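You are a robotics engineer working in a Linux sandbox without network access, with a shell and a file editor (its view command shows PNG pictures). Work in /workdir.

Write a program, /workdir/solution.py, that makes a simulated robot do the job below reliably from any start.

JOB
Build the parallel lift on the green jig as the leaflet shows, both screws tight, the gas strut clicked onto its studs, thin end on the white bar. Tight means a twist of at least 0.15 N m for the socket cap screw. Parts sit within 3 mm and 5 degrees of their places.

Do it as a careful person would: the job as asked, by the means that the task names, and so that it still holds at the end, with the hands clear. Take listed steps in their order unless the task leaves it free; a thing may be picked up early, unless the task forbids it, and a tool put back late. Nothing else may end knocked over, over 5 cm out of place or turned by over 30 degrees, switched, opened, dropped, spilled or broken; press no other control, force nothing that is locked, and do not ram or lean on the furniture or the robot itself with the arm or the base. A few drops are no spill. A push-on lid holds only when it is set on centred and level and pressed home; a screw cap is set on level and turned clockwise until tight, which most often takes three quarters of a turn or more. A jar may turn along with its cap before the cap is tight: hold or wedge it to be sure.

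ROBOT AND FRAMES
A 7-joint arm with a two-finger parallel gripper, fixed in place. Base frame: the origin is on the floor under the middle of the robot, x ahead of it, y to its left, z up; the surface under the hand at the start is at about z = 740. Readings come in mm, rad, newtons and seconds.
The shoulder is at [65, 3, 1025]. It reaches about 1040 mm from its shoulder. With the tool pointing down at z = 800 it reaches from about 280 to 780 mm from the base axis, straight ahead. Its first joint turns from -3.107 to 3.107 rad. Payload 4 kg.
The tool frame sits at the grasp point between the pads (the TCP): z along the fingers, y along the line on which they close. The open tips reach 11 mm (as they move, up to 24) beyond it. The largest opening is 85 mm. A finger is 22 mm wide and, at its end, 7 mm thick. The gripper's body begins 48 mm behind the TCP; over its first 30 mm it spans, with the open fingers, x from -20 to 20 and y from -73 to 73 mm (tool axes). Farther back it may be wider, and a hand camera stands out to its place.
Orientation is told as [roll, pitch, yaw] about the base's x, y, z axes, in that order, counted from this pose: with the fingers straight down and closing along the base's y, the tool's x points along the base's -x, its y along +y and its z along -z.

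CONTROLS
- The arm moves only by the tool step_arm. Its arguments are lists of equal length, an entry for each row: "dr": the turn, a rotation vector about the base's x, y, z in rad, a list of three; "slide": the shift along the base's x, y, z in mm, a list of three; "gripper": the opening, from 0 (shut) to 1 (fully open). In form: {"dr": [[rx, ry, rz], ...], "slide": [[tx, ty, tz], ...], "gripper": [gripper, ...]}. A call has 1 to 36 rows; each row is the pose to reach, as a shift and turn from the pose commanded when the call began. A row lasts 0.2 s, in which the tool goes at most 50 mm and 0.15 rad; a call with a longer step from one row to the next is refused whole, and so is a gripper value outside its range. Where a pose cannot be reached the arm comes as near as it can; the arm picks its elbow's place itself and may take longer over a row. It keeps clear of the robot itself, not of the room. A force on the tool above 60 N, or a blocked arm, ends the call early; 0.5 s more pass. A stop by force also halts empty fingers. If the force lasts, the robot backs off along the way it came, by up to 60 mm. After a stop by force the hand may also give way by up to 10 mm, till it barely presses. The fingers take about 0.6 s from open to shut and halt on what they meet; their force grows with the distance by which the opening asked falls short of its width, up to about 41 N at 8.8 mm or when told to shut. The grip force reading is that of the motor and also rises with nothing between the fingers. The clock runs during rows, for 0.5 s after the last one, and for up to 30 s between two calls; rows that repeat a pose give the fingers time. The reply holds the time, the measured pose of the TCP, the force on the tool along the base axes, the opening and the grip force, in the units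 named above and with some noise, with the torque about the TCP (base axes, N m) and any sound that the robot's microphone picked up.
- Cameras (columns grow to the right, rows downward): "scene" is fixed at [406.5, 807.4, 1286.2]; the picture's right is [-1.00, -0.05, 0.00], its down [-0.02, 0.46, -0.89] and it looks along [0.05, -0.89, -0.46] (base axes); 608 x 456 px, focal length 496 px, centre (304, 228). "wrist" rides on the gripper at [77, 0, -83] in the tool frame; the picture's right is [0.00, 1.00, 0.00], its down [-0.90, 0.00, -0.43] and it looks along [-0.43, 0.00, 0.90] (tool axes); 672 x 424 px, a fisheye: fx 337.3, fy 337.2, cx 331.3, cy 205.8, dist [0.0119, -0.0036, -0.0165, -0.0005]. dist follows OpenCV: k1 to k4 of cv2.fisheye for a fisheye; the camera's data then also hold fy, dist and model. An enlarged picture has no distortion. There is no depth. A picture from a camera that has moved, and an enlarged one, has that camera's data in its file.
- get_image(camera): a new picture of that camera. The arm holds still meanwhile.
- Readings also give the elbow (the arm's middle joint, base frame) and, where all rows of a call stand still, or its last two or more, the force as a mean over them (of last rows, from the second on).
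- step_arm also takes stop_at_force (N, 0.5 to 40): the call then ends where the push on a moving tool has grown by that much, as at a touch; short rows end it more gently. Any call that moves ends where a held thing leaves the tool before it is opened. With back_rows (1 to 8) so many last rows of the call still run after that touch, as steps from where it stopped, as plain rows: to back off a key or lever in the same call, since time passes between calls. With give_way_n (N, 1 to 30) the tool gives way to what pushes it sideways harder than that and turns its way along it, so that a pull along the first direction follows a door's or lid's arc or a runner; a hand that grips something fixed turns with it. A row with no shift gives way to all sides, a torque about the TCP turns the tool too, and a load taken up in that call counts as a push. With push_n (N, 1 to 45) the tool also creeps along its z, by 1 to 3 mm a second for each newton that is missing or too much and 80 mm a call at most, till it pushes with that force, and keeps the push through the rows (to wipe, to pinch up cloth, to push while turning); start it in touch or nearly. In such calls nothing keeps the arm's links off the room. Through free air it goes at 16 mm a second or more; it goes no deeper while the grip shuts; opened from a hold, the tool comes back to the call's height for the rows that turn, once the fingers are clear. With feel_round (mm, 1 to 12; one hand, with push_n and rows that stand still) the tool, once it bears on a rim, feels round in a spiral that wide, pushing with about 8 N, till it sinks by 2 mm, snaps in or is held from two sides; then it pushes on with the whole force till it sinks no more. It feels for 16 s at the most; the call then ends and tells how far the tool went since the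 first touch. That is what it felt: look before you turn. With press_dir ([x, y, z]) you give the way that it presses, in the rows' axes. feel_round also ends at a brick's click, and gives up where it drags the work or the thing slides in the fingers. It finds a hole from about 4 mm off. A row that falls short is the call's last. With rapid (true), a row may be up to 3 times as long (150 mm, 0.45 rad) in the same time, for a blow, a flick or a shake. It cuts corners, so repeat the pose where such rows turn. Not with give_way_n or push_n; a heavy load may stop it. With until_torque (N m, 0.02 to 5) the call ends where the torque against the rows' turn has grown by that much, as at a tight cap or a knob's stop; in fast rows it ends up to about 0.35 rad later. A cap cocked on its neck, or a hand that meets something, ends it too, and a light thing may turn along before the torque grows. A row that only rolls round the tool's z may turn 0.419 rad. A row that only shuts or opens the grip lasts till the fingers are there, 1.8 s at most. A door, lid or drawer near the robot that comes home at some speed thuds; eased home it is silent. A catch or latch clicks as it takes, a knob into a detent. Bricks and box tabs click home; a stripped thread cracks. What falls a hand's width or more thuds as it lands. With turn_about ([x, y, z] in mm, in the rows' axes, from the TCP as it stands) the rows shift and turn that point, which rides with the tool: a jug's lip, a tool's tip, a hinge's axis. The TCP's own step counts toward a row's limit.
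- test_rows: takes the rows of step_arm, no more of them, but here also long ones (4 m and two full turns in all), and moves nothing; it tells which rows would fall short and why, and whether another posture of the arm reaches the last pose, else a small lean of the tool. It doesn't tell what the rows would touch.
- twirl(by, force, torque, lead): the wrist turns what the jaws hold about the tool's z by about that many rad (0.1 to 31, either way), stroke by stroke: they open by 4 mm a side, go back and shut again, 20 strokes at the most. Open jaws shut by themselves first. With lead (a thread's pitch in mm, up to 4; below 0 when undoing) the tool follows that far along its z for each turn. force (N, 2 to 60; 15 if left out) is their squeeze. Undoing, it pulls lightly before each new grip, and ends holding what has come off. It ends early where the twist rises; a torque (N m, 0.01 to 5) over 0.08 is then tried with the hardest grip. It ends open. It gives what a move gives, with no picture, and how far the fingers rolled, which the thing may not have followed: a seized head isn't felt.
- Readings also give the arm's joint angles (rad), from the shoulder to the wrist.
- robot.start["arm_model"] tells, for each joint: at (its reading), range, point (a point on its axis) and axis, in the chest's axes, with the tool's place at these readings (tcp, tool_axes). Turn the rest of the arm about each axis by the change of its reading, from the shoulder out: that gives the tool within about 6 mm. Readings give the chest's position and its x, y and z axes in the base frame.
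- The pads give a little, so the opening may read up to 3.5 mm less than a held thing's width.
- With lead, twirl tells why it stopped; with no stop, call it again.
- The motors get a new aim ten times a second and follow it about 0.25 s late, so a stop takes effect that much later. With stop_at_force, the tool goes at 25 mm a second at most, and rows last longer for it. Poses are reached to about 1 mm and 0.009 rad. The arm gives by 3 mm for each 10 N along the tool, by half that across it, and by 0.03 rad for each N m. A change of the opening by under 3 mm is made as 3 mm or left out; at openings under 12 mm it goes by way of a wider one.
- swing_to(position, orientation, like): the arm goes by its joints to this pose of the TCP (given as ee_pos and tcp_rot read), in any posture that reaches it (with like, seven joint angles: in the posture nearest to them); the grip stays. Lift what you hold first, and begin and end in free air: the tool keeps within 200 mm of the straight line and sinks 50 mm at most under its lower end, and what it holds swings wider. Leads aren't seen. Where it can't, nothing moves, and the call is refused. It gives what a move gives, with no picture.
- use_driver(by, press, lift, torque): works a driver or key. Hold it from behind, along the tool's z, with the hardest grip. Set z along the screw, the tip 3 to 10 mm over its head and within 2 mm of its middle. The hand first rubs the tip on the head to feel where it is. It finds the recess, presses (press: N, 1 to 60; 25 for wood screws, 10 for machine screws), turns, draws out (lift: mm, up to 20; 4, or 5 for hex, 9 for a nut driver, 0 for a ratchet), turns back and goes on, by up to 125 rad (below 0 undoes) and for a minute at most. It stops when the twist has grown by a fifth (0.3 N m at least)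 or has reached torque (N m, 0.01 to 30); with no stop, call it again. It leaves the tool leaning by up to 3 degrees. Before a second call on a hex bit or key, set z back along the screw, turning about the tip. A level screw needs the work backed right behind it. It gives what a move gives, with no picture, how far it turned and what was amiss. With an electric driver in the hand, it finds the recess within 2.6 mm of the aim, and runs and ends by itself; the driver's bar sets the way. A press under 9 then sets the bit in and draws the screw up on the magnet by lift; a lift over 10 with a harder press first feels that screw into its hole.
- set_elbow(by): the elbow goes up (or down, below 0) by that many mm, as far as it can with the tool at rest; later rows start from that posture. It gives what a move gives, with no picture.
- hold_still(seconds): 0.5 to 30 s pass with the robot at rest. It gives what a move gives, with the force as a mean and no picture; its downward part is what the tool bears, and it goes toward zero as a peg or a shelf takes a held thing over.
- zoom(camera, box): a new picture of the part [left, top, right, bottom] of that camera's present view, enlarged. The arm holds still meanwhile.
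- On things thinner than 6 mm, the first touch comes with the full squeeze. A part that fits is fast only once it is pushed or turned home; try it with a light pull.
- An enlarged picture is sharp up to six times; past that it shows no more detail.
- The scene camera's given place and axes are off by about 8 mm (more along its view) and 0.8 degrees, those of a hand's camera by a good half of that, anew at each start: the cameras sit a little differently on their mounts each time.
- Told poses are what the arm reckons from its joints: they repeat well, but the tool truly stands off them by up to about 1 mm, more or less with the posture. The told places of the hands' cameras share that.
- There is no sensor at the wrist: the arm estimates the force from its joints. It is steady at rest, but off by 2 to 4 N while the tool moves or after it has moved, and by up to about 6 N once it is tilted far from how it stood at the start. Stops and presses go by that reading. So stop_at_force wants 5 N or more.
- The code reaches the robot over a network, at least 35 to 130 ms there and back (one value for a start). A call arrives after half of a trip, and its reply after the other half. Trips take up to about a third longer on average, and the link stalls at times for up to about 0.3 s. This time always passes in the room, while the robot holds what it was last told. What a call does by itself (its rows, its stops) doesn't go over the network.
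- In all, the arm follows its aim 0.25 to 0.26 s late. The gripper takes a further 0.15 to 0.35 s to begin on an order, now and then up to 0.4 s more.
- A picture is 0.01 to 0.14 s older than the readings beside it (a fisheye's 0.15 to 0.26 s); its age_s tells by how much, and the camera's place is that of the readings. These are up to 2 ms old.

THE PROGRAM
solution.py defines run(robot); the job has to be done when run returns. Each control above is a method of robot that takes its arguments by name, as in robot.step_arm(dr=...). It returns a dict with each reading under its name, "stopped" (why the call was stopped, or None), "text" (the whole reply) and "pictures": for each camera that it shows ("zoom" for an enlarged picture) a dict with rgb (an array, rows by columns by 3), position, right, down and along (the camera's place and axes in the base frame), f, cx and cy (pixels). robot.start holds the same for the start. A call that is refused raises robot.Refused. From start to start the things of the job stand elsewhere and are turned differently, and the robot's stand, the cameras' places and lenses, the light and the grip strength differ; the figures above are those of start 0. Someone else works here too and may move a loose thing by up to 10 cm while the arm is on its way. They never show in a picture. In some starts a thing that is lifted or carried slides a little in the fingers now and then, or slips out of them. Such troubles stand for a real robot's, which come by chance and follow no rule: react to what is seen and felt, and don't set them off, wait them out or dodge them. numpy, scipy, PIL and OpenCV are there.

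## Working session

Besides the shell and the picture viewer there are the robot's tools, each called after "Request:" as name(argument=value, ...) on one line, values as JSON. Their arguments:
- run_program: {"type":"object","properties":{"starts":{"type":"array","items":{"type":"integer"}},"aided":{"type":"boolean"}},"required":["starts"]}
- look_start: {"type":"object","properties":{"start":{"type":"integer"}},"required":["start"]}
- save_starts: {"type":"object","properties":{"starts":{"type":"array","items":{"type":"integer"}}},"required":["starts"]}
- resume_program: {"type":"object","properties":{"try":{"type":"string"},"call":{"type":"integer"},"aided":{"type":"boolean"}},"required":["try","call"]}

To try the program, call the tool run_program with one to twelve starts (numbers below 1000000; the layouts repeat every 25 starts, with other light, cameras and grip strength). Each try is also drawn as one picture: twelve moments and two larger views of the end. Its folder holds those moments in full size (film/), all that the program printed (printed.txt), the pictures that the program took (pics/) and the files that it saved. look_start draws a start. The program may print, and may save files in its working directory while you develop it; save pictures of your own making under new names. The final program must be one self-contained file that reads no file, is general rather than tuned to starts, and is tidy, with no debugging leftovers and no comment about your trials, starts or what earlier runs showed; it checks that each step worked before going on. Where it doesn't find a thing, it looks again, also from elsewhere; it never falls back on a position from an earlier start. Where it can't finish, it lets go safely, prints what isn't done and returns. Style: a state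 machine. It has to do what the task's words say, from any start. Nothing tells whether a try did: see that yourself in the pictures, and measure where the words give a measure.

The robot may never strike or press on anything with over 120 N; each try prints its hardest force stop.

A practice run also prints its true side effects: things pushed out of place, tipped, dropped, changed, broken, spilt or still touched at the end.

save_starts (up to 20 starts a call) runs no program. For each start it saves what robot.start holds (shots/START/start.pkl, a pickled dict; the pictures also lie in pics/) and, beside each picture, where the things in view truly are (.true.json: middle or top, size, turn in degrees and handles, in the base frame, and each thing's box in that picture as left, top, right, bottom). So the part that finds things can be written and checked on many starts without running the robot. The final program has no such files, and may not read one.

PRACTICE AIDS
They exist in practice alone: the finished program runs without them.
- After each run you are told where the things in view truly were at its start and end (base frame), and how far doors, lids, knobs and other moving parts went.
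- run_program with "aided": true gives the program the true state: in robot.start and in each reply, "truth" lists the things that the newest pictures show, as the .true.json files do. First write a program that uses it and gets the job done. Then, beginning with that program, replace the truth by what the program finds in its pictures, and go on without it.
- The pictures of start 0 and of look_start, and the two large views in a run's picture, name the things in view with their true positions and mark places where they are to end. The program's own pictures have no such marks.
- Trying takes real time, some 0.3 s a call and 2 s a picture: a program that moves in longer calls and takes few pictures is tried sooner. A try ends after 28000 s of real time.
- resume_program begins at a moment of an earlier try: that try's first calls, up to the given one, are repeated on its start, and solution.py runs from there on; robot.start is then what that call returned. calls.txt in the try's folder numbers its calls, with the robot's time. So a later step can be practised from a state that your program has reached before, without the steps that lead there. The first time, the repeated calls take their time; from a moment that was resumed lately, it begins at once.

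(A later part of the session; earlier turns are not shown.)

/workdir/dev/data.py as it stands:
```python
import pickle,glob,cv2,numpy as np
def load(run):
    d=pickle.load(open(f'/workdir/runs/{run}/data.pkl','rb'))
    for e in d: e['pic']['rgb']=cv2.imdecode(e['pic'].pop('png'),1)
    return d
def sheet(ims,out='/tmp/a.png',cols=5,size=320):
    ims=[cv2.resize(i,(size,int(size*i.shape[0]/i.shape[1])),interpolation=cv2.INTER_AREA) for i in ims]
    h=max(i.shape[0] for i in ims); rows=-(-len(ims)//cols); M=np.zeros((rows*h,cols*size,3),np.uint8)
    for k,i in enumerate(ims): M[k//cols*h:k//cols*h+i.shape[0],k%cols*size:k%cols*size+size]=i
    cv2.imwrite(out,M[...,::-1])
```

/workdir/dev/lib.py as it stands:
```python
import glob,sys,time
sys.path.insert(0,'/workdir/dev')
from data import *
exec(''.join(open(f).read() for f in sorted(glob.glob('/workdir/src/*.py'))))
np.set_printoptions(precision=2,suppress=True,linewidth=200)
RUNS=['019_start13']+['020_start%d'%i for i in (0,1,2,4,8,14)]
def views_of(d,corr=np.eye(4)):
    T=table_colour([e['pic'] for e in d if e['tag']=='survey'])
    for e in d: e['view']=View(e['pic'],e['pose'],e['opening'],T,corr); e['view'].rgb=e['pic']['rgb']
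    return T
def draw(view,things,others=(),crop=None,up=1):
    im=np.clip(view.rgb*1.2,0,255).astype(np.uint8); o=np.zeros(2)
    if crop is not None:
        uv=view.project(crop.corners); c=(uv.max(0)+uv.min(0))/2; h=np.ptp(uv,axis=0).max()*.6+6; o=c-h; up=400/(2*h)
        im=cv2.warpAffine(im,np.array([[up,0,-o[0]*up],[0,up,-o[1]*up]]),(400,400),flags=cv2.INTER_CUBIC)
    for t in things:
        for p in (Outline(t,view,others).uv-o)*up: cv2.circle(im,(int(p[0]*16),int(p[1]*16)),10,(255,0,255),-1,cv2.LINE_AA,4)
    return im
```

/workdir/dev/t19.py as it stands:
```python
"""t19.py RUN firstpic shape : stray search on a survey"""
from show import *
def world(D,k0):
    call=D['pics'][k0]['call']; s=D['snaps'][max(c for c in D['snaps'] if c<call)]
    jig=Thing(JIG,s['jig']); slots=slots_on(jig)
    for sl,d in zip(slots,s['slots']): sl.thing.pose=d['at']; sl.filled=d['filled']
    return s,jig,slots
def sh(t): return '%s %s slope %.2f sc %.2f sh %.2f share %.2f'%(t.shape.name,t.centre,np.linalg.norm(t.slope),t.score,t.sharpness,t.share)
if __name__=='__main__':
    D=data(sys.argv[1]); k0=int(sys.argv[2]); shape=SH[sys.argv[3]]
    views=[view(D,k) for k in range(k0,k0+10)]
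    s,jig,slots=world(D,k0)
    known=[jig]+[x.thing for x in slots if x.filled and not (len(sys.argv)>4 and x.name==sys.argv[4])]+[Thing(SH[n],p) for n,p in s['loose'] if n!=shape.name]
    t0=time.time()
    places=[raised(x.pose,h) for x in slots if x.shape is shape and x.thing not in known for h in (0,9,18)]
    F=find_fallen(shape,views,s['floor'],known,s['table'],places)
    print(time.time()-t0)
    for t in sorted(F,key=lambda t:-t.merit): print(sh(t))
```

Request:
run_program(starts=[26,28,31,33,37,41], aided=true)

```text
start 26: the program ran to its end; ended at 2163 s after 1110 calls; force stops 0; side effects: none; picture: runs/035_start26/film.png
truly, at the start (base frame, mm): ground pivot dowel middle [519.0, 307.0, 769.0], turned -92.0 degrees; flanged bush middle [783.0, 242.0, 753.0], turned 157.0 degrees; ground pivot dowel middle [517.0, 257.0, 769.0], turned -92.0 degrees; flanged bush middle [580.0, 413.0, 753.0], turned -53.0 degrees; ground pivot dowel middle [515.0, 207.0, 769.0], turned -92.0 degrees; flanged bush middle [473.0, 13.0, 753.0], turned -55.0 degrees; ground pivot dowel middle [513.0, 157.0, 769.0], turned -92.0 degrees; flanged bush middle [519.0, 49.0, 753.0], turned 106.0 degrees; plain lift bar middle [527.0, -137.0, 750.0], turned -87.0 degrees; studded lift bar middle [666.0, 246.0, 760.0], turned 85.0 degrees; lift side plate middle [637.0, -389.0, 760.0], turned -17.0 degrees; lift side plate middle [705.0, -410.0, 760.0], turned -17.0 degrees; socket cap screw middle [477.0, -352.0, 745.0], turned 159.0 degrees; socket cap screw middle [576.0, -261.0, 745.0], turned -167.0 degrees; short gas strut middle [926.0, -416.0, 749.0], turned -63.0 degrees; t-handle hex key middle [535.0, -485.0, 795.0], turned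 -90.0 degrees
truly, at the end (base frame, mm): ground pivot dowel middle [612.0, -224.0, 773.0], turned 79.0 degrees; flanged bush middle [702.0, -224.0, 773.0], turned 147.0 degrees; ground pivot dowel middle [779.0, 25.0, 773.0], turned -117.0 degrees; flanged bush middle [779.0, 25.0, 774.0], turned -101.0 degrees; ground pivot dowel middle [688.0, 24.0, 773.0], turned -115.0 degrees; flanged bush middle [688.0, 25.0, 773.0], turned -55.0 degrees; ground pivot dowel middle [702.0, -224.0, 773.0], turned -138.0 degrees; flanged bush middle [499.0, 0.0, 752.0], turned -151.0 degrees; plain lift bar middle [649.0, -99.0, 770.0], turned 72.0 degrees; studded lift bar middle [740.0, -100.0, 780.0], turned -107.0 degrees; lift side plate middle [637.0, -389.0, 760.0], turned -17.0 degrees; lift side plate middle [705.0, -410.0, 760.0], turned -17.0 degrees; socket cap screw middle [477.0, -352.0, 745.0], turned 159.0 degrees; socket cap screw middle [576.0, -261.0, 745.0], turned -167.0 degrees; short gas strut middle [926.0, -416.0, 749.0], turned -63.0 degrees; pin and bush board middle [544.0, 231.0, 747.0], turned -92.0 degrees
aim: the arm did not get where it was sent (None)
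aim: the arm did not get where it was sent (stopped in row 1: the held thing left the tool; the commanded pose is now the measured one)
aim: the arm did not get where it was sent (None)
inspect: the bush cannot be reached
inspect: the bush cannot be reached
inspect: the bush cannot be reached
inspect: the bush cannot be reached
inspect: the bush cannot be reached
inspect: the bush cannot be reached
inspect: the bush cannot be reached
inspect: the bush cannot be reached
inspect: the bush cannot be reached
inspect: the bush cannot be reached
inspect: the bush cannot be reached
inspect: the bush cannot be reached
Not done: bush 4, plate 1, plate 2, screw 1, screw 2, strut

start 28: the program ran to its end; ended at 1661 s after 911 calls; force stops 0; side effects: none; picture: runs/035_start28/film.png
truly, at the start (base frame, mm): ground pivot dowel middle [511.0, 357.0, 769.0], turned -87.0 degrees; flanged bush middle [422.0, 180.0, 753.0], turned 136.0 degrees; ground pivot dowel middle [514.0, 307.0, 769.0], turned -87.0 degrees; flanged bush middle [522.0, 134.0, 753.0], turned 34.0 degrees; ground pivot dowel middle [517.0, 257.0, 769.0], turned -87.0 degrees; flanged bush middle [590.0, 146.0, 753.0], turned -64.0 degrees; ground pivot dowel middle [519.0, 207.0, 769.0], turned -87.0 degrees; flanged bush middle [605.0, 467.0, 753.0], turned -165.0 degrees; plain lift bar middle [457.0, -124.0, 750.0], turned 105.0 degrees; studded lift bar middle [725.0, 302.0, 760.0], turned -104.0 degrees; lift side plate middle [596.0, -369.0, 760.0], turned 25.0 degrees; lift side plate middle [662.0, -338.0, 760.0], turned 25.0 degrees; socket cap screw middle [424.0, -340.0, 745.0], turned -82.0 degrees; socket cap screw middle [758.0, -249.0, 745.0], turned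 106.0 degrees; short gas strut middle [815.0, -387.0, 749.0], turned -100.0 degrees; pin and bush board middle [543.0, 283.0, 747.0], turned -87.0 degrees
truly, at the end (base frame, mm): ground pivot dowel middle [638.0, 74.0, 773.0], turned -131.0 degrees; flanged bush middle [652.0, -175.0, 773.0], turned -101.0 degrees; ground pivot dowel middle [562.0, -174.0, 773.0], turned -152.0 degrees; flanged bush middle [728.0, 74.0, 773.0], turned 12.0 degrees; ground pivot dowel middle [652.0, -175.0, 773.0], turned -131.0 degrees; flanged bush middle [638.0, 74.0, 773.0], turned -86.0 degrees; ground pivot dowel middle [728.0, 74.0, 773.0], turned -109.0 degrees; flanged bush middle [628.0, -142.0, 758.0], turned 92.0 degrees; plain lift bar middle [600.0, -50.0, 770.0], turned -107.0 degrees; studded lift bar middle [690.0, -50.0, 780.0], turned -107.0 degrees; lift side plate middle [596.0, -369.0, 760.0], turned 25.0 degrees; lift side plate middle [662.0, -338.0, 760.0], turned 25.0 degrees; socket cap screw middle [424.0, -340.0, 745.0], turned -82.0 degrees; socket cap screw middle [758.0, -249.0, 745.0], turned 106.0 degrees; short gas strut middle [815.0, -387.0, 749.0], turned -100.0 degrees; side plate rest middle [629.0, -353.0, 748.0], turned -65.0 degrees
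take: the bush has been moved
aim: the bush has left the fingers
aim: the arm did not get where it was sent (None)
inspect: the bush cannot be reached
inspect: the bush cannot be reached
inspect: the bush cannot be reached
inspect: the bush cannot be reached
inspect: the bush cannot be reached
inspect: the bush cannot be reached
inspect: the bush cannot be reached
inspect: the bush cannot be reached
inspect: the bush cannot be reached
Not done: bush 4, plate 1, plate 2, screw 1, screw 2, strut

start 31: the program ran to its end; ended at 1848 s after 1107 calls; force stops 0; side effects: none; picture: runs/035_start31/film.png
truly, at the start (base frame, mm): ground pivot dowel middle [498.0, 285.0, 769.0], turned -83.0 degrees; flanged bush middle [585.0, 61.0, 753.0], turned -63.0 degrees; ground pivot dowel middle [504.0, 236.0, 769.0], turned -83.0 degrees; flanged bush middle [629.0, 57.0, 753.0], turned -2.0 degrees; ground pivot dowel middle [510.0, 186.0, 769.0], turned -83.0 degrees; flanged bush middle [504.0, 24.0, 753.0], turned -114.0 degrees; ground pivot dowel middle [515.0, 136.0, 769.0], turned -83.0 degrees; flanged bush middle [449.0, 21.0, 753.0], turned -99.0 degrees; plain lift bar middle [442.0, -184.0, 750.0], turned -86.0 degrees; studded lift bar middle [744.0, 242.0, 760.0], turned 49.0 degrees; lift side plate middle [597.0, -490.0, 760.0], turned 3.0 degrees; lift side plate middle [669.0, -487.0, 760.0], turned 3.0 degrees; socket cap screw middle [546.0, -420.0, 745.0], turned 124.0 degrees; socket cap screw middle [491.0, -311.0, 745.0], turned 150.0 degrees; short gas strut middle [775.0, -420.0, 749.0], turned 94.0 degrees; pin and bush board middle [535.0, 214.0, 747.0], turned -83.0 degrees
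truly, at the end (base frame, mm): 
aim: the arm did not get where it was sent (stopped in row 4: the held thing left the tool; the commanded pose is now the measured one)
tighten: the screw 1 is not home (-5.7 mm off its height)
aim: the arm did not get where it was sent (None)
inspect: the screw is not where it was seen
inspect: the screw is not where it was seen
Not done: screw 1, screw 2, strut

start 33: the program ran to its end; ended at 2113 s after 1127 calls; force stops 0; side effects: none; picture: runs/035_start33/film.png
truly, at the start (base frame, mm): ground pivot dowel middle [524.0, 343.0, 769.0], turned -81.0 degrees; flanged bush middle [765.0, 125.0, 753.0], turned 12.0 degrees; ground pivot dowel middle [531.0, 294.0, 769.0], turned -81.0 degrees; flanged bush middle [477.0, 74.0, 753.0], turned 118.0 degrees; ground pivot dowel middle [539.0, 244.0, 769.0], turned -81.0 degrees; flanged bush middle [588.0, 111.0, 753.0], turned 3.0 degrees; ground pivot dowel middle [546.0, 195.0, 769.0], turned -81.0 degrees; flanged bush middle [525.0, 54.0, 753.0], turned 90.0 degrees; plain lift bar middle [523.0, -127.0, 750.0], turned -83.0 degrees; studded lift bar middle [702.0, 275.0, 760.0], turned -84.0 degrees; lift side plate middle [646.0, -380.0, 760.0], turned 0.0 degrees; lift side plate middle [718.0, -381.0, 760.0], turned 0.0 degrees; socket cap screw middle [597.0, -467.0, 745.0], turned 127.0 degrees; socket cap screw middle [470.0, -298.0, 745.0], turned -54.0 degrees; short gas strut middle [969.0, -412.0, 749.0], turned -12.0 degrees; side plate rest middle [682.0, -380.0, 748.0], turned -90.0 degrees
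truly, at the end (base frame, mm): ground pivot dowel middle [702.0, -224.0, 773.0], turned -148.0 degrees; ground pivot dowel middle [612.0, -224.0, 773.0], turned 120.0 degrees; ground pivot dowel middle [688.0, 25.0, 773.0], turned -104.0 degrees; ground pivot dowel middle [778.0, 25.0, 773.0], turned -103.0 degrees; plain lift bar middle [650.0, -100.0, 770.0], turned 73.0 degrees; studded lift bar middle [740.0, -100.0, 780.0], turned -107.0 degrees; lift side plate middle [733.0, 25.0, 790.0], turned 90.0 degrees; lift side plate middle [657.0, -224.0, 790.0], turned 90.0 degrees; socket cap screw middle [657.0, -224.0, 795.0], turned -98.0 degrees; socket cap screw middle [733.0, 24.0, 788.0], turned 108.0 degrees; short gas strut middle [969.0, -412.0, 749.0], turned -12.0 degrees; side plate rest middle [682.0, -380.0, 748.0], turned -90.0 degrees; screw and key board middle [527.0, -459.0, 751.0], turned -86.0 degrees; t-handle hex key middle [530.0, -509.0, 795.0], turned -86.0 degrees; lift leaflet middle [966.0, -98.0, 873.0], turned -92.0 degrees
aim: the arm did not get where it was sent (None)
aim: the arm did not get where it was sent (None)
insert: the screw has left the fingers
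take: the fingers did not get the screw
take: the fingers did not get the screw
inspect: there is no place to look from
take: the fingers did not get the screw
inspect: the screw cannot be reached
aim: the arm did not get where it was sent (stopped in row 2: the held thing left the tool; the commanded pose is now the measured one)
take: the fingers did not get the screw
take: the fingers did not get the screw
Not done: screw 2, strut

start 37: the program ran to its end; ended at 1619 s after 943 calls; force stops 1, the hardest at 61 N; side effects: none; picture: runs/035_start37/film.png
truly, at the start (base frame, mm): ground pivot dowel middle [498.0, 259.0, 769.0], turned -87.0 degrees; flanged bush middle [667.0, 249.0, 753.0], turned -72.0 degrees; ground pivot dowel middle [501.0, 209.0, 769.0], turned -87.0 degrees; flanged bush middle [519.0, 45.0, 753.0], turned -104.0 degrees; ground pivot dowel middle [503.0, 159.0, 769.0], turned -87.0 degrees; flanged bush middle [508.0, 402.0, 753.0], turned 89.0 degrees; ground pivot dowel middle [506.0, 109.0, 769.0], turned -87.0 degrees; flanged bush middle [440.0, 97.0, 753.0], turned -162.0 degrees; plain lift bar middle [446.0, -133.0, 750.0], turned -85.0 degrees; studded lift bar middle [745.0, 186.0, 760.0], turned -100.0 degrees; lift side plate middle [571.0, -443.0, 760.0], turned 6.0 degrees; lift side plate middle [643.0, -435.0, 760.0], turned 6.0 degrees; socket cap screw middle [480.0, -316.0, 745.0], turned 86.0 degrees; socket cap screw middle [729.0, -353.0, 745.0], turned 11.0 degrees; short gas strut middle [759.0, -517.0, 749.0], turned -98.0 degrees; t-handle hex key middle [477.0, -513.0, 795.0], turned -89.0 degrees
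truly, at the end (base frame, mm): ground pivot dowel middle [638.0, -26.0, 773.0], turned -108.0 degrees; flanged bush middle [652.0, -275.0, 773.0], turned -126.0 degrees; ground pivot dowel middle [562.0, -275.0, 773.0], turned -79.0 degrees; ground pivot dowel middle [652.0, -275.0, 773.0], turned -132.0 degrees; flanged bush middle [562.0, -275.0, 773.0], turned 152.0 degrees; plain lift bar middle [600.0, -150.0, 770.0], turned 73.0 degrees; studded lift bar middle [690.0, -150.0, 780.0], turned -107.0 degrees; lift side plate middle [683.0, -26.0, 790.0], turned 90.0 degrees; lift side plate middle [568.0, -340.0, 749.0], turned -92.0 degrees; socket cap screw middle [480.0, -316.0, 745.0], turned 86.0 degrees; socket cap screw middle [729.0, -353.0, 745.0], turned 11.0 degrees; short gas strut middle [759.0, -517.0, 749.0], turned -98.0 degrees; side plate rest middle [607.0, -439.0, 748.0], turned -84.0 degrees; screw and key board middle [477.0, -463.0, 751.0], turned -89.0 degrees; lift leaflet middle [943.0, -174.0, 873.0], turned -102.0 degrees; t-handle hex key middle [477.0, -513.0, 795.0], turned -89.0 degrees
aim: the dowel has left the fingers
aim: the arm did not get where it was sent (None)
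inspect: the plate cannot be reached
inspect: the plate cannot be reached
inspect: the plate cannot be reached
inspect: the plate cannot be reached
inspect: the plate cannot be reached
inspect: the plate cannot be reached
inspect: the plate is not where it was seen
inspect: the plate cannot be reached
Not done: plate 2, screw 1, screw 2, strut

start 41: the program ran to its end; ended at 2462 s after 1235 calls; force stops 0; side effects: none; picture: runs/035_start41/film.png
truly, at the start (base frame, mm): ground pivot dowel middle [504.0, 294.0, 769.0], turned -90.0 degrees; flanged bush middle [691.0, 223.0, 753.0], turned 101.0 degrees; ground pivot dowel middle [503.0, 244.0, 769.0], turned -90.0 degrees; flanged bush middle [435.0, 313.0, 753.0], turned 166.0 degrees; ground pivot dowel middle [503.0, 194.0, 769.0], turned -90.0 degrees; flanged bush middle [728.0, 57.0, 753.0], turned 82.0 degrees; ground pivot dowel middle [503.0, 144.0, 769.0], turned -90.0 degrees; flanged bush middle [494.0, 17.0, 753.0], turned 68.0 degrees; plain lift bar middle [448.0, -161.0, 750.0], turned -96.0 degrees; studded lift bar middle [624.0, 183.0, 760.0], turned -92.0 degrees; lift side plate middle [589.0, -450.0, 760.0], turned 0.0 degrees; lift side plate middle [661.0, -450.0, 760.0], turned 0.0 degrees; socket cap screw middle [514.0, -50.0, 745.0], turned -63.0 degrees; socket cap screw middle [474.0, -343.0, 745.0], turned 169.0 degrees; short gas strut middle [870.0, -377.0, 749.0], turned 70.0 degrees; pin and bush board middle [531.0, 218.0, 747.0], turned -90.0 degrees
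truly, at the end (base frame, mm): ground pivot dowel middle [562.0, -275.0, 773.0], turned -135.0 degrees; ground pivot dowel middle [652.0, -275.0, 773.0], turned -135.0 degrees; ground pivot dowel middle [728.0, -26.0, 773.0], turned -113.0 degrees; plain lift bar middle [600.0, -150.0, 770.0], turned 73.0 degrees; studded lift bar middle [690.0, -150.0, 780.0], turned 73.0 degrees; lift side plate middle [683.0, -26.0, 790.0], turned 90.0 degrees; lift side plate middle [607.0, -275.0, 790.0], turned 90.0 degrees; socket cap screw middle [683.0, -26.0, 788.0], turned 108.0 degrees; socket cap screw middle [637.0, -230.0, 753.0], turned -174.0 degrees; short gas strut middle [870.0, -377.0, 749.0], turned 70.0 degrees; lift leaflet middle [932.0, -43.0, 873.0], turned -92.0 degrees; pin and bush board middle [531.0, 218.0, 747.0], turned -90.0 degrees; side plate rest middle [625.0, -450.0, 748.0], turned -90.0 degrees
aim: the arm did not get where it was sent (None)
take: the bush has been moved
aim: the arm did not get where it was sent (None)
aim: the arm did not get where it was sent (None)
inspect: the screw is not where it was seen
inspect: the screw cannot be reached
take: the fingers did not get the screw
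inspect: the screw cannot be reached
inspect: the screw cannot be reached
take: the fingers did not get the screw
take: the screw has been moved
inspect: the screw is not where it was seen
take: the screw has been moved
take: the fingers did not get the screw
Not done: screw 2, strut
```

```bash
cd /workdir && cat dev/drops.py; python dev/drops.py 035 2>&1 | cut -c1-220 | head -150; cat dev/show.py
```

```text
import sys,re,glob,pickle,numpy as np
WORD={'dowel':'dowel','bush':'flanged bush','screw':'cap screw','plate':'lift side plate','strut':'strut','plain':'plain','white':'studded'}
def cases(runs):
  for f in sorted(sum((glob.glob('/workdir/runs/%s*/log.txt'%a) for a in runs),[])):
    D=pickle.load(open(f.replace('log.txt','data.pkl'),'rb')); L=open(f).read().split('\n'); run=f.split('/')[-2]
    for i,l in enumerate(L):
        m=re.search(r'DROPPED (.*) near \[(.*)\] pic (\d+)',l)
        if not m: continue
        k=int(m[3]); at=np.array(m[2].split(),float); w=WORD[m[1].split()[0]]
        before={tuple(t['centre']) for e in D['pics'][:k] for t in e['truth'] if w in t['name']}
        new={(tuple(t['centre']),t['tilt']) for e in D['pics'][k:k+10] for t in e['truth'] if w in t['name'] and min(np.linalg.norm(np.subtract(t['centre'],b)) for b in before)>3}
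        ev=[]
        for x in L[i+1:]:
            if 'DROPPED' in x: break
            if x.startswith('== choose') and not x.startswith('== choose '+m[1]): break
            if x.startswith('!!'): ev.append('!'+x.split()[1])
            if x.startswith('== lay_down'): ev.append('lay')
            if x.startswith('== insert'): ev.append('ins')
        yield run,m[1],k,at,new,ev,D
if __name__=='__main__':
    for run,name,k,at,new,ev,D in cases(sys.argv[1:]):
        jig=D['snaps'][min(D['snaps'])]['jig'][:3,3]
        print(run,name,'pic',k,'at',(at-jig).round(),'->',[((np.array(c)-jig).round().tolist(),t) for c,t in new],' '.join(ev[1:]))
035_start26 dowel 4 pic 31 at [-119.  -47.  125.] -> [([-124.0, -111.0, 5.0], 90)] lay ins ins
035_start26 bush 3 pic 92 at [-19. -62. 148.] -> [([-55.0, -122.0, 30.0], 79)] !inspect !inspect !inspect lay ins !inspect
035_start28 bush 1 pic 63 at [ 21. 124. 164.] -> [([21.0, 47.0, 18.0], 79)] lay ins ins
035_start28 bush 3 pic 89 at [-15. -40. 147.] -> [([-17.0, -93.0, 18.0], 79)] ins !inspect
035_start31 plate 1 pic 63 at [ -7.  36. 163.] -> [([-45.0, -346.0, 20.0], 0)] ins ins
035_start31 screw 1 pic 120 at [-23. -37. 125.] -> [] !inspect lay !inspect lay lay lay lay lay lay lay
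035_start33 dowel 4 pic 31 at [-120.  -49.  125.] -> [([-133.0, -47.0, 5.0], 90)] ins ins
035_start33 plate 1 pic 79 at [ -8. -66. 127.] -> [([-2.0, -87.0, 52.0], 24)] lay ins ins
035_start33 screw 2 pic 113 at [ -45. -143.   88.] -> [([-37.0, -125.0, 55.0], 0)] !take !take !inspect !take !inspect !aim !take !take
035_start37 dowel 1 pic 19 at [ 21. 124. 125.] -> [([12.0, 118.0, 25.0], 90)] lay ins ins
035_start37 plate 2 pic 89 at [ -78. -170.  128.] -> [([-77.0, -189.0, 9.0], 170)] !inspect !inspect !inspect !inspect !inspect !inspect !inspect !inspect
035_start41 bush 1 pic 51 at [-152.  166.   97.] -> [([-168.0, 200.0, 10.0], 79)] !take ins ins
035_start41 bush 3 pic 87 at [ 56.  77. 136.] -> [([175.0, -32.0, 10.0], 79)] ins lay
035_start41 screw 1 pic 119 at [-43. -30. 105.] -> [([-9.0, -80.0, 13.0], 81)] !inspect lay lay lay ins !inspect
"""show.py RUN pic pic ...: pictures with the last fit that used each drawn in"""
from lib import *
SH={s.name: s for s in (JIG, DOWEL, BUSH, SCREW, PLAIN_BAR, WHITE_BAR, PLATE, STRUT, DOWEL_BOARD, PLATE_REST, KEY_BOARD, KEY, LEAFLET)}
def data(run):
    return pickle.load(open(glob.glob(f'/workdir/runs/{run}*/data.pkl')[0],'rb'))
def view(D,k):
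    e=D['pics'][k]; p=dict(e['pic']); p['rgb']=cv2.imdecode(p['png'],1)
    v=View(p,e['pose'],e['opening'],D['colour'],D['corr']); v.rgb=p['rgb']; return v
if __name__=='__main__':
    D=data(sys.argv[1]); ims=[]
    for k in map(int,sys.argv[2:]):
        v=view(D,k); F={f[0]:f for f in D['fits'] if k in f[3] and f[0] in SH}
        ims.append(draw(v,[Thing(SH[f[0]],f[2]) for f in F.values()]))
    sheet(ims,cols=min(len(ims),3),size=440)
```

```bash
cd /workdir && cat lg.sh; cat dev/lib.py; for r in 26 28; do f=runs/035_start$r/log.txt; grep -n -E "DROPPED|^!!" $f | cut -c1-160 | head -12; done
```

```text
#!/bin/bash
# lg.sh RUN [from-regex] [to-regex] : log without plain moves ; ALL=1 keeps them
f=$(ls -d /workdir/runs/$1*/log.txt | head -1)
awk -v a="${2:-.}" -v b="${3:-NEVERMATCH}" '!on && $0~a {on=1} on && $0~b {exit} on' $f | if [ -n "$ALL" ]; then grep -v " zoom "; else grep -v " zoom \| step_arm n[0-9]* .* j2 [-0-9.]* *$"; fi | cut -c1-${W:-170}
import glob,sys,time
sys.path.insert(0,'/workdir/dev')
from data import *
exec(''.join(open(f).read() for f in sorted(glob.glob('/workdir/src/*.py'))))
np.set_printoptions(precision=2,suppress=True,linewidth=200)
RUNS=['019_start13']+['020_start%d'%i for i in (0,1,2,4,8,14)]
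def views_of(d,corr=np.eye(4)):
    T=table_colour([e['pic'] for e in d if e['tag']=='survey'])
    for e in d: e['view']=View(e['pic'],e['pose'],e['opening'],T,corr); e['view'].rgb=e['pic']['rgb']
    return T
def draw(view,things,others=(),crop=None,up=1):
    im=np.clip(view.rgb*1.2,0,255).astype(np.uint8); o=np.zeros(2)
    if crop is not None:
        uv=view.project(crop.corners); c=(uv.max(0)+uv.min(0))/2; h=np.ptp(uv,axis=0).max()*.6+6; o=c-h; up=400/(2*h)
        im=cv2.warpAffine(im,np.array([[up,0,-o[0]*up],[0,up,-o[1]*up]]),(400,400),flags=cv2.INTER_CUBIC)
    for t in things:
        for p in (Outline(t,view,others).uv-o)*up: cv2.circle(im,(int(p[0]*16),int(p[1]*16)),10,(255,0,255),-1,cv2.LINE_AA,4)
    return im
391:   DROPPED dowel 4 near [ 574.94 -146.52  864.68] pic 31
394:!! aim Trouble('the arm did not get where it was sent (None)')
1033:!! aim Trouble('the arm did not get where it was sent (stopped in row 1: the held thing left the tool; the commanded pose is now the measured one)')
1131:   DROPPED bush 3 near [ 674.66 -162.32  887.5 ] pic 92
1134:!! aim Trouble('the arm did not get where it was sent (None)')
1217:!! inspect Trouble('the bush cannot be reached')
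1305:!! inspect Trouble('the bush cannot be reached')
1406:!! inspect Trouble('the bush cannot be reached')
1652:!! inspect Trouble('the bush cannot be reached')
1739:!! inspect Trouble('the bush cannot be reached')
1825:!! inspect Trouble('the bush cannot be reached')
1911:!! inspect Trouble('the bush cannot be reached')
632:!! take Trouble('the bush has been moved')
710:   DROPPED bush 1 near [665.67  74.97 903.9 ] pic 63
713:!! aim Trouble('the bush has left the fingers')
1059:   DROPPED bush 3 near [629.96 -89.54 886.76] pic 89
1062:!! aim Trouble('the arm did not get where it was sent (None)')
1250:!! inspect Trouble('the bush cannot be reached')
1317:!! inspect Trouble('the bush cannot be reached')
1384:!! inspect Trouble('the bush cannot be reached')
1451:!! inspect Trouble('the bush cannot be reached')
1517:!! inspect Trouble('the bush cannot be reached')
1605:!! inspect Trouble('the bush cannot be reached')
1690:!! inspect Trouble('the bush cannot be reached')
```

View /workdir/runs/035_start26/film.png

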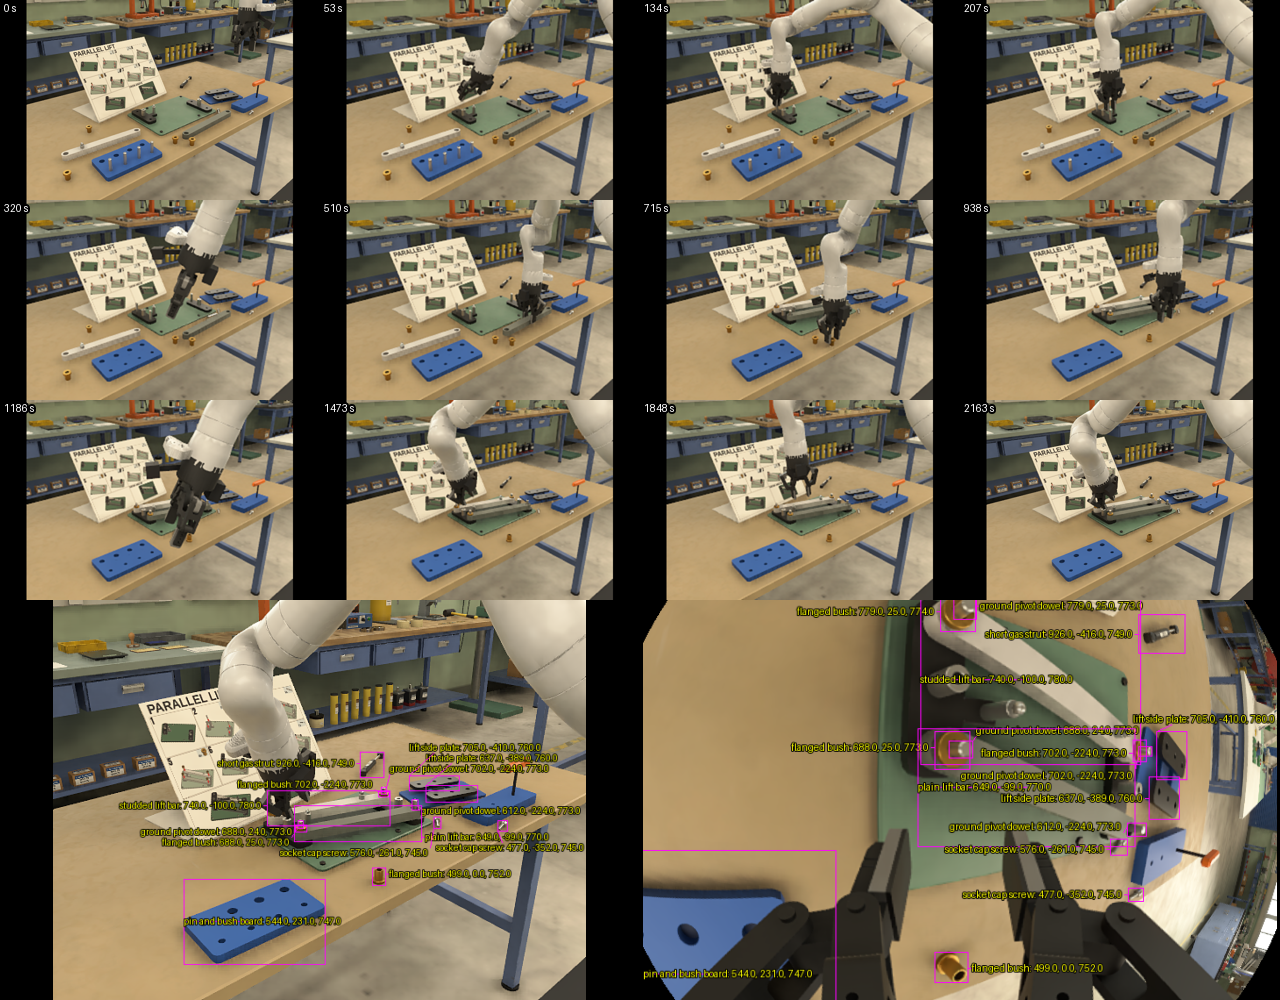

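```bash
cd /workdir && sed -n '1000,1060p' runs/035_start26/log.txt | grep -v " zoom \| step_arm n[0-9]* .* j2 [-0-9.]* *$" | cut -c1-190; echo ......; sed -n '1125,1740p' runs/035_start26/log.txt | grep -E "^==|^!!|move |cpu|^       bush|HELD" | cut -c1-190 | head -120
```

```text
   #568 step_arm n1  pos [688.3  25.  809.7] F [ 0.6  0.4 -0.9] w 13.3 j2 -0.05 stopped in row 1: the held thing left the tool; the commanded pose is now the measured one 
      TEXT 0]] | stops so far: 3 | stopped in row 1: the held thing left the tool; the commanded pose is now the measured one
   PUSHED proud 0.44
== choose bush 2 after call 570
   move bush [518.1   49.27 752.12] final cost 0.0+0.0+0.5 open 36.8 36.8 from [460.85   0.11 780.68  -0.11   0.    -0.  ] to [679.24  -0.34 811.18  -0.06   0.    -0.  ]
== inspect bush 3 after call 570
      fit r7.0 f- bush [518.58  49.21 752.12] yaw 0.0 sc 0.82 sh 0.65 wk 0.00 share 1.00 moved [ 0.47 -0.06  0.  ] turn 0.0 pics [73]
   move bush [518.58  49.21 752.12] final cost 0.0+0.0+0.5 open 36.8 36.8 from [461.31   0.11 780.68  -0.11   0.    -0.  ] to [679.24  -0.34 811.18  -0.06   0.    -0.  ]
== take bush 3 after call 572
      fit r3.0 f3 bush [518.59  49.09 751.88] yaw 0.0 sc 0.81 sh 0.50 wk 0.00 share 1.00 moved [ 0.01 -0.12 -0.24] turn 0.0 pics [73, 74]
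      fit r0.5 f- bush [518.6   49.04 751.88] yaw 0.0 sc 0.76 sh 0.46 wk 0.00 share 1.00 moved [ 0.01 -0.05  0.  ] turn 0.0 pics [74]
   #578 step_arm n1  pos [518.4  49.2 796.7] F [ 0.1  0.1 -1.4] w 0.0 j2 -0.05 stopped in row 1: the held thing left the tool; the commanded pose is now the measured one 
      TEXT 0]] | stops so far: 3 | stopped in row 1: the held thing left the tool; the commanded pose is now the measured one
      HELD flanged bush at [499.0, 0.0, 752.0] in tool [-19.67  49.26  16.19] yaw -151.0 tilt 180 belief tilt 0
== aim bush 3 after call 578
   #579 step_arm n17  pos [518.9  49.1 820.2] F [-0.5  0.2 -1.6] w 0.0 j2 -0.05 stopped in row 1: the held thing left the tool; the commanded pose is now the measured one 
      TEXT 0]] | stops so far: 3 | stopped in row 1: the held thing left the tool; the commanded pose is now the measured one
      HELD flanged bush at [499.0, 0.0, 752.0] in tool [-20.07  49.24  39.69] yaw -151.0 tilt 180 belief tilt 0
!! aim Trouble('the arm did not get where it was sent (stopped in row 1: the held thing left the tool; the commanded pose is now the measured one)')
== recover bush 3 after call 579
== survey bush 3 after call 580
== find_parts bush 3 after call 600
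       jig [694.04 -99.93 769.22] yaw 0.0 sc 0.78 sh 0.00 wk 0.00 share 0.00
       dowel [777.27  24.58 773.12] yaw 0.0 sc 1.00 sh 0.00 wk 0.00 share 0.00
       dowel [687.13  24.69 773.12] yaw 0.0 sc 1.00 sh 0.00 wk 0.00 share 0.00
......
      HELD flanged bush at [782.0, 243.0, 768.0] in tool [ 0.83 -0.28 -0.98] yaw 157.0 tilt 1 belief tilt 0
== aim bush 3 after call 619
      HELD flanged bush at [639.0, -222.0, 770.0] in tool [-26.79  45.38  84.24] yaw 173.0 tilt 79 belief tilt 0
!! aim Trouble('the arm did not get where it was sent (None)')
== recover bush 3 after call 620
== survey bush 3 after call 620
== find_parts bush 3 after call 640
       bush [778.71  25.25 772.62] yaw 0.0 sc 1.00 sh 0.00 wk 0.00 share 0.00
       bush [688.09  24.56 772.62] yaw 0.0 sc 1.00 sh 0.00 wk 0.00 share 0.00
       bush [494.56   0.77 752.12] yaw 0.0 sc 0.48 sh 0.38 wk 0.00 share 1.00
       bush [ 637.45 -224.12  781.1 ] yaw 79.5 sc 0.72 sh 0.60 wk 0.11 share 0.96
   cpu 42 s
== choose bush 3 after call 640
   move bush [494.56   0.77 752.12] final cost 0.0+0.0+0.5 open 36.8 36.8 from [434.66   0.   780.68  -0.     0.    -0.  ] to [679.24  -0.34 811.18  -0.06   0.    -0.  ]
== inspect bush 3 after call 640
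== choose bush 3 after call 646
== inspect bush 3 after call 646
!! inspect Trouble('the bush cannot be reached')
== recover bush 3 after call 652
== survey bush 3 after call 654
== find_parts bush 3 after call 674
       bush [778.71  25.25 772.62] yaw 0.0 sc 1.00 sh 0.00 wk 0.00 share 0.00
       bush [688.09  24.56 772.62] yaw 0.0 sc 1.00 sh 0.00 wk 0.00 share 0.00
       bush [ 638.27 -221.24  778.06] yaw 80.2 sc 0.80 sh 0.62 wk 0.00 share 0.98
       bush [ 637.43 -221.87  764.45] yaw 81.2 sc 0.78 sh 0.61 wk 0.00 share 0.83
   cpu 45 s
== choose bush 3 after call 674
   move bush [ 638.27 -221.24  778.06] stage cost 1.7+1.5+4.2 open 39 39 from [624.15  -0.36 799.01   0.19  -0.     0.  ] to [504.96  -0.4  770.56  -0.12  -0.     0.  ]
== inspect bush 3 after call 674
   cpu 5 s
== choose bush 3 after call 680
   cpu 4 s
== inspect bush 3 after call 681
!! inspect Trouble('the bush cannot be reached')
   cpu 4 s
== recover bush 3 after call 687
== survey bush 3 after call 687
== find_parts bush 3 after call 707
       bush [778.71  25.25 772.62] yaw 0.0 sc 1.00 sh 0.00 wk 0.00 share 0.00
       bush [688.09  24.56 772.62] yaw 0.0 sc 1.00 sh 0.00 wk 0.00 share 0.00
       bush [ 640.04 -215.97  789.61] yaw 78.7 sc 0.80 sh 0.60 wk 0.00 share 0.82
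       bush [686.86  18.53 799.42] yaw -0.1 sc 0.78 sh 0.55 wk 0.00 share 0.86
   cpu 39 s
== choose bush 3 after call 707
   move bush [686.86  18.53 799.42] final cost 0.0+0.0+0.5 open 36.8 36.8 from [627.23   0.03 827.98  -0.03  -0.    -0.  ] to [679.24  -0.34 811.18  -0.06   0.    -0.  ]
== inspect bush 3 after call 707
   cpu 5 s
== choose bush 3 after call 713
   move bush [ 640.04 -215.97  789.61] final cost 0.7+1.6+2.6 open 36.8 36.8 from [616.59  -0.33 807.85  -1.44  -0.59  -0.08] to [665.61  -0.33 809.3    2.68  -0.36  -0.72]
== inspect bush 3 after call 713
== choose bush 3 after call 719
== inspect bush 3 after call 720
!! inspect Trouble('the bush cannot be reached')
== recover bush 3 after call 726
== survey bush 3 after call 727
== find_parts bush 3 after call 747
       bush [778.71  25.25 772.62] yaw 0.0 sc 1.00 sh 0.00 wk 0.00 share 0.00
       bush [688.09  24.56 772.62] yaw 0.0 sc 1.00 sh 0.00 wk 0.00 share 0.00
       bush [ 637.51 -223.82  781.  ] yaw 79.7 sc 0.71 sh 0.59 wk 0.00 share 0.97
       bush [687.54  24.96 792.12] yaw 0.0 sc 0.76 sh 0.51 wk 0.00 share 0.96
   cpu 44 s
== choose bush 3 after call 747
   move bush [687.54  24.96 792.12] final cost 0.0+0.1+0.5 open 36.8 36.8 from [628.14   0.04 820.68  -0.04   0.    -0.  ] to [679.24  -0.34 811.18  -0.06   0.    -0.  ]
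== inspect bush 3 after call 747
   cpu 6 s
== choose bush 3 after call 753
   move bush [ 637.51 -223.82  781.  ] stage cost 1.2+2.0+4.2 open 39 39 from [624.36  -0.37 796.96   0.19   0.    -0.  ] to [504.96  -0.4  765.56  -0.12  -0.     0.  ]
   cpu 5 s
== inspect bush 3 after call 753
   move bush [ 638.51 -221.57  768.64] stage cost 2.1+0.7+4.2 open 39 39 from [627.9   -0.36 789.6    0.2    0.    -0.  ] to [508.44  -0.4  770.56  -0.12  -0.     0.  ]
   cpu 6 s
== take bush 3 after call 759
      HELD flanged bush at [639.0, -222.0, 786.0] in tool [ 0.6  -0.02 -2.24] yaw 170.0 tilt 91 belief tilt 80
== lay_down bush 3 after call 765
      HELD flanged bush at [521.0, -195.0, 765.0] in tool [ 0.95  0.11 -3.05] yaw 150.0 tilt 91 belief tilt 80
      HELD flanged bush at [521.0, -195.0, 755.0] in tool [ 0.49 -0.01 -1.95] yaw 149.0 tilt 91 belief tilt 80
      HELD flanged bush at [521.0, -195.0, 754.0] in tool [ 0.64  0.25 -2.15] yaw 149.0 tilt 91 belief tilt 80
      HELD flanged bush at [521.0, -195.0, 752.0] in tool [ 0.38  0.4  -2.55] yaw 149.0 tilt 91 belief tilt 80
      HELD flanged bush at [521.0, -195.0, 752.0] in tool [ 0.09  0.32 -2.96] yaw 149.0 tilt 91 belief tilt 80
      HELD flanged bush at [521.0, -195.0, 752.0] in tool [ 0.11  0.32 -2.95] yaw 149.0 tilt 91 belief tilt 80
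      HELD flanged bush at [521.0, -195.0, 752.0] in tool [ 0.11  0.32 -2.95] yaw 149.0 tilt 91 belief tilt 80
      HELD flanged bush at [522.0, -195.0, 752.0] in tool [ 0.89 -0.09 -2.95] yaw 149.0 tilt 91 belief tilt 80
      HELD flanged bush at [522.0, -195.0, 752.0] in tool [ 0.96 -0.14 -2.96] yaw 149.0 tilt 91 belief tilt 80
      HELD flanged bush at [522.0, -195.0, 751.0] in tool [ 0.87 -0.09 -1.96] yaw 149.0 tilt 91 belief tilt 80
      HELD flanged bush at [521.0, -195.0, 752.0] in tool [ 0.35  0.53 -2.95] yaw 149.0 tilt 91 belief tilt 80
== leave_on_table bush 3 after call 776
      HELD flanged bush at [520.0, -197.0, 750.0] in tool [ 0.5   2.84 -0.95] yaw 151.0 tilt 79 belief tilt 80
== choose bush 3 after call 778
   move bush [ 520.43 -194.71  749.61] final cost 0.7+0.6+2.6 open 36.8 36.8 from [501.84  -0.37 768.01   1.42  -0.3    0.04] to [672.49  -0.36 806.02   1.14   1.    -0.46]
== inspect bush 3 after call 778
   move bush [ 519.08 -196.61  748.61] final cost 0.7+0.6+2.6 open 36.8 36.8 from [501.53  -0.38 767.01   1.41  -0.3    0.05] to [672.49  -0.36 806.02   1.14   1.    -0.46]
== take bush 3 after call 784
      HELD flanged bush at [519.0, -196.0, 766.0] in tool [ 0.42  0.49 -1.42] yaw 154.0 tilt 79 belief tilt 80
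== aim bush 3 after call 790
      HELD flanged bush at [693.0, -280.0, 833.0] in tool [ 0.32  0.5  -0.58] yaw 145.0 tilt 3 belief tilt 0
== insert bush 3 after call 793
      HELD flanged bush at [701.0, -225.0, 822.0] in tool [ 6.48  0.5  -3.51] yaw 145.0 tilt 3 belief tilt 0
      HELD flanged bush at [701.0, -225.0, 819.0] in tool [ 5.87  0.63 -3.84] yaw 145.0 tilt 3 belief tilt 0
      HELD flanged bush at [701.0, -225.0, 817.0] in tool [ 6.5   0.65 -3.68] yaw 145.0 tilt 3 belief tilt 0
      HELD flanged bush at [701.0, -225.0, 814.0] in tool [ 5.94  0.29 -3.48] yaw 145.0 tilt 3 belief tilt 0
      HELD flanged bush at [701.0, -225.0, 812.0] in tool [ 6.16  0.28 -3.73] yaw 145.0 tilt 3 belief tilt 0
      HELD flanged bush at [701.0, -225.0, 810.0] in tool [ 6.62  0.34 -3.9 ] yaw 145.0 tilt 3 belief tilt 0
      HELD flanged bush at [701.0, -225.0, 807.0] in tool [ 6.13  0.59 -4.21] yaw 145.0 tilt 3 belief tilt 0
      HELD flanged bush at [701.0, -225.0, 804.0] in tool [ 5.82  0.26 -4.37] yaw 145.0 tilt 3 belief tilt 0
      HELD flanged bush at [702.0, -225.0, 802.0] in tool [ 6.38  0.75 -3.94] yaw 145.0 tilt 3 belief tilt 0
      HELD flanged bush at [702.0, -225.0, 799.0] in tool [ 5.93  0.75 -3.71] yaw 145.0 tilt 3 belief tilt 0
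      HELD flanged bush at [702.0, -225.0, 799.0] in tool [ 6.36  0.77 -3.94] yaw 145.0 tilt 3 belief tilt 0
      HELD flanged bush at [701.0, -225.0, 794.0] in tool [ 6.16  0.82 -3.73] yaw 145.0 tilt 3 belief tilt 0
      HELD flanged bush at [701.0, -225.0, 794.0] in tool [ 6.14  0.87 -3.74] yaw 145.0 tilt 3 belief tilt 0
      HELD flanged bush at [702.0, -224.0, 790.0] in tool [ 3.18  0.41 -0.96] yaw 147.0 tilt 1 belief tilt 0
== choose bush 3 after call 808
   move bush [ 518.98 -196.8   748.67] final cost 0.7+0.6+2.6 open 36.8 36.8 from [501.53  -0.38 767.01   1.41  -0.3    0.05] to [672.75  -0.36 806.02   1.14   1.    -0.46]
== press_home bush 3 after call 809
== choose bush 3 after call 837
   cpu 4 s
== inspect bush 4 after call 838
!! inspect Trouble('the bush cannot be reached')
   cpu 9 s
== recover bush 4 after call 844
== survey bush 4 after call 845
```

```bash
cd /workdir && sed -n '1125,1225p' runs/035_start26/log.txt | grep -E "^==|^!!|move |fit r" | cut -c1-190 | tail -42; cat dev/t22.py; sed -n 1,200p dev/t8.py | head -60
```

```text
== aim bush 3 after call 619
!! aim Trouble('the arm did not get where it was sent (None)')
== recover bush 3 after call 620
== survey bush 3 after call 620
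== find_parts bush 3 after call 640
== choose bush 3 after call 640
   move bush [494.56   0.77 752.12] final cost 0.0+0.0+0.5 open 36.8 36.8 from [434.66   0.   780.68  -0.     0.    -0.  ] to [679.24  -0.34 811.18  -0.06   0.    -0.  ]
== inspect bush 3 after call 640
      fit r7.0 f- bush [497.84  -0.61 752.12] yaw 0.0 sc 0.61 sh 0.28 wk 0.00 share 1.00 moved [ 3.28 -1.38  0.  ] turn 0.0 pics [102]
      fit r7.0 f5 bush [498.4    0.13 744.82] yaw 0.1 sc 0.54 sh 0.21 wk 0.09 share 1.00 moved [ 0.56  0.74 -7.3 ] turn 5.0 pics [102, 103, 104]
      fit r2.3 f5 bush [498.44   0.15 744.89] yaw 0.1 sc 0.54 sh 0.21 wk 0.09 share 1.00 moved [0.03 0.01 0.06] turn 0.4 pics [102, 103, 104]
      fit r7.0 f5 bush [498.88  -1.19 739.69] yaw 0.7 sc 0.56 sh 0.21 wk 0.21 share 1.00 moved [  1.04  -1.77 -12.44] turn 12.1 pics [102, 103, 104]
      fit r2.3 f5 bush [498.54  -1.8  735.15] yaw 0.8 sc 0.67 sh 0.28 wk 0.20 share 1.00 moved [-0.34 -0.61 -4.53] turn 4.0 pics [102, 103, 104]
      fit r7.0 f5 bush [497.78  -6.6  741.08] yaw 92.1 sc 0.46 sh 0.18 wk 0.26 share 1.00 moved [-0.06 -2.38 -8.53] turn 15.5 pics [102, 103, 104]
      fit r2.3 f5 bush [497.82  -7.56 739.68] yaw 91.8 sc 0.45 sh 0.19 wk 0.25 share 1.00 moved [ 0.03 -0.96 -1.39] turn 0.5 pics [102, 103, 104]
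      fit r7.0 f5 bush [497.55   1.18 752.46] yaw -73.7 sc 0.62 sh 0.31 wk 0.11 share 1.00 moved [-0.29  1.79  0.34] turn 6.0 pics [102, 103, 104]
      fit r2.3 f5 bush [497.55   1.18 752.41] yaw -74.2 sc 0.62 sh 0.31 wk 0.10 share 1.00 moved [ 0.   -0.   -0.05] turn 0.1 pics [102, 103, 104]
      fit r2.0 f- bush [497.9    0.22 752.12] yaw -73.2 sc 0.67 sh 0.31 wk 0.00 share 1.00 moved [ 0.35 -0.96  0.  ] turn 0.0 pics [102, 103, 104]
== choose bush 3 after call 646
== inspect bush 3 after call 646
      fit r7.0 f- bush [497.54   0.18 752.12] yaw -73.2 sc 0.56 sh 0.43 wk 0.00 share 1.00 moved [-0.36 -0.04  0.  ] turn 0.0 pics [105]
      fit r7.0 f5 bush [498.17   0.11 745.65] yaw 0.1 sc 0.53 sh 0.20 wk 0.13 share 1.00 moved [-0.03  0.49 -6.47] turn 7.6 pics [105, 106, 107]
      fit r2.3 f5 bush [498.21   0.11 745.69] yaw 0.0 sc 0.53 sh 0.20 wk 0.13 share 1.00 moved [ 0.04 -0.01  0.03] turn 0.2 pics [105, 106, 107]
      fit r7.0 f5 bush [498.23   0.09 745.7 ] yaw 0.0 sc 0.53 sh 0.20 wk 0.14 share 1.00 moved [ 1.23  0.47 -6.42] turn 7.7 pics [105, 106, 107]
      fit r2.3 f5 bush [498.22   0.11 745.69] yaw 0.0 sc 0.53 sh 0.20 wk 0.13 share 1.00 moved [-0.01  0.02 -0.01] turn 0.3 pics [105, 106, 107]
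      fit r7.0 f5 bush [497.39  -1.84 749.51] yaw 93.6 sc 0.41 sh 0.17 wk 0.28 share 1.00 moved [ 0.39  2.14 -0.09] turn 17.2 pics [105, 106, 107]
      fit r2.3 f5 bush [497.4   -1.86 749.48] yaw 93.7 sc 0.41 sh 0.17 wk 0.28 share 1.00 moved [ 0.02 -0.02 -0.03] turn 0.1 pics [105, 106, 107]
      fit r7.0 f5 bush [497.67   0.81 752.01] yaw -91.4 sc 0.61 sh 0.36 wk 0.08 share 1.00 moved [ 0.67  1.19 -0.11] turn 4.7 pics [105, 106, 107]
      fit r2.3 f5 bush [497.68   0.74 751.91] yaw -91.7 sc 0.62 sh 0.36 wk 0.08 share 1.00 moved [ 0.   -0.08 -0.1 ] turn 0.3 pics [105, 106, 107]
      fit r2.0 f- bush [497.63   0.16 752.12] yaw -91.6 sc 0.67 sh 0.38 wk 0.00 share 1.00 moved [-0.04 -0.58  0.  ] turn 0.0 pics [105, 106, 107]
!! inspect Trouble('the bush cannot be reached')
== recover bush 3 after call 652
== survey bush 3 after call 654
"""t22.py RUN:pic ... : whole take_stock + plan after a drop, offline"""
from t19 import *
import drops
class R:
    Refused=KeyError
    def __init__(s,n): s.start=pickle.load(open(f'/workdir/shots/{n}/start.pkl','rb'))
for run,name,k,at,new,ev,D in drops.cases(sorted({a.split(':')[0] for a in sys.argv[1:]})):
    if not any(a==run or a=='%s:%d'%(run,k) or a==run[:3] for a in sys.argv[1:]): continue
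    s,jig,slots=world(D,k); j=Job(R(4)); j.jig,j.slots=jig,slots; j.eye.correction,j.eye.table_colour=s['corr'],s['colour']; j.planner.floor=s['floor']
    j.hand.shoulder=np.array(s['start']['chest position'])+np.r_[s['start']['arm_model']['point'][0][:2],0]
    j.shots=[(dict(e['pic'],rgb=cv2.imdecode(e['pic']['png'],1)),e['pose'],e['opening']) for e in D['pics'][k:k+10]]
    j.last_held_at=at; t0=time.time(); j.take_stock(STOCK); t1=time.time(); j.slot=next(x for x in slots if x.name==name)
    c=np.array(list(new)[0][0]) if new else at; t=min(j.loose(j.slot.shape),key=lambda t:np.linalg.norm(t.centre-c),default=None)
    print(run,name,k,new,'\n    ',t and sh(t)+' posture %d tilt %.0f'%(t.posture,np.degrees(angle_from_up(t.pose[:3,2]))))
    if t:
        m=j.plan(t); print('    ',m and (m.grasp.use,m.grasp.width,'final' if m.final else 'stage','%.1f+%.1f+%.1f'%(m.grasp.cost,m.source.cost,m.target.cost),apply(m.target.at,t.shape.centre)),'%.0f s %.0f s'%(t1-t0,time.time()-t1),flush=True)
from lib import *
class R:
    Refused=KeyError
    def __init__(s,n): s.start=pickle.load(open(f'/workdir/shots/{n}/start.pkl','rb'))
SH={s.name: s for s in (JIG, DOWEL, BUSH, SCREW, PLAIN_BAR, WHITE_BAR, PLATE, STRUT, DOWEL_BOARD, PLATE_REST, KEY_BOARD, KEY, LEAFLET)}
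C=pickle.load(open('cal.pkl','rb'))
for r in [RUNS[int(a)] for a in sys.argv[1]]:
    j=Job(R(r.split('start')[1])); W=[Thing(SH[n],p) for n,p in pickle.load(open(f'world_{r}.pkl','rb'))]
    j.jig=W[0]; j.jig.pose[2,3]=740; j.planner.things=W; j.slots=slots_on(j.jig)
    d=load(r); views_of(d,C[r][0]); j.planner.table=table_outline([e['view'] for e in d if e['tag']=='survey'],j.jig)
    print(r); n=0
    for slot in j.slots:
        j.slot=slot
        for _ in range(5):
            t0=time.time()
            try: m=j.plan()
            except Trouble as e: print('  ',slot.name,e); break
            T=m.source.at@m.grasp.tool; U=m.target.at@m.grasp.tool
            lean=lambda T:np.arccos(-T[2,2])
            if m.cost>2.5 or not m.final or time.time()-t0>3: print('   %s: %s %s cost %.1f+%.1f+%.1f open %.0f %.0f r %.0f lean %.2f -> r %.0f lean %.2f  %.1fs'%(slot.name,m.thing.shape.name,'final' if m.final else 'drag' if m.grasp.use=='drag' else 'stage',m.grasp.cost,m.source.cost,m.target.cost,m.source.opening,m.target.opening,j.hand.polar(T)[0],lean(T),j.hand.polar(U)[0],lean(U),time.time()-t0))
            j.planner.things.remove(m.thing)
            if m.final: break
            j.planner.things.append(Thing(m.thing.shape,m.target.at))
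        slot.filled=True; j.planner.things.append(slot.thing)
```

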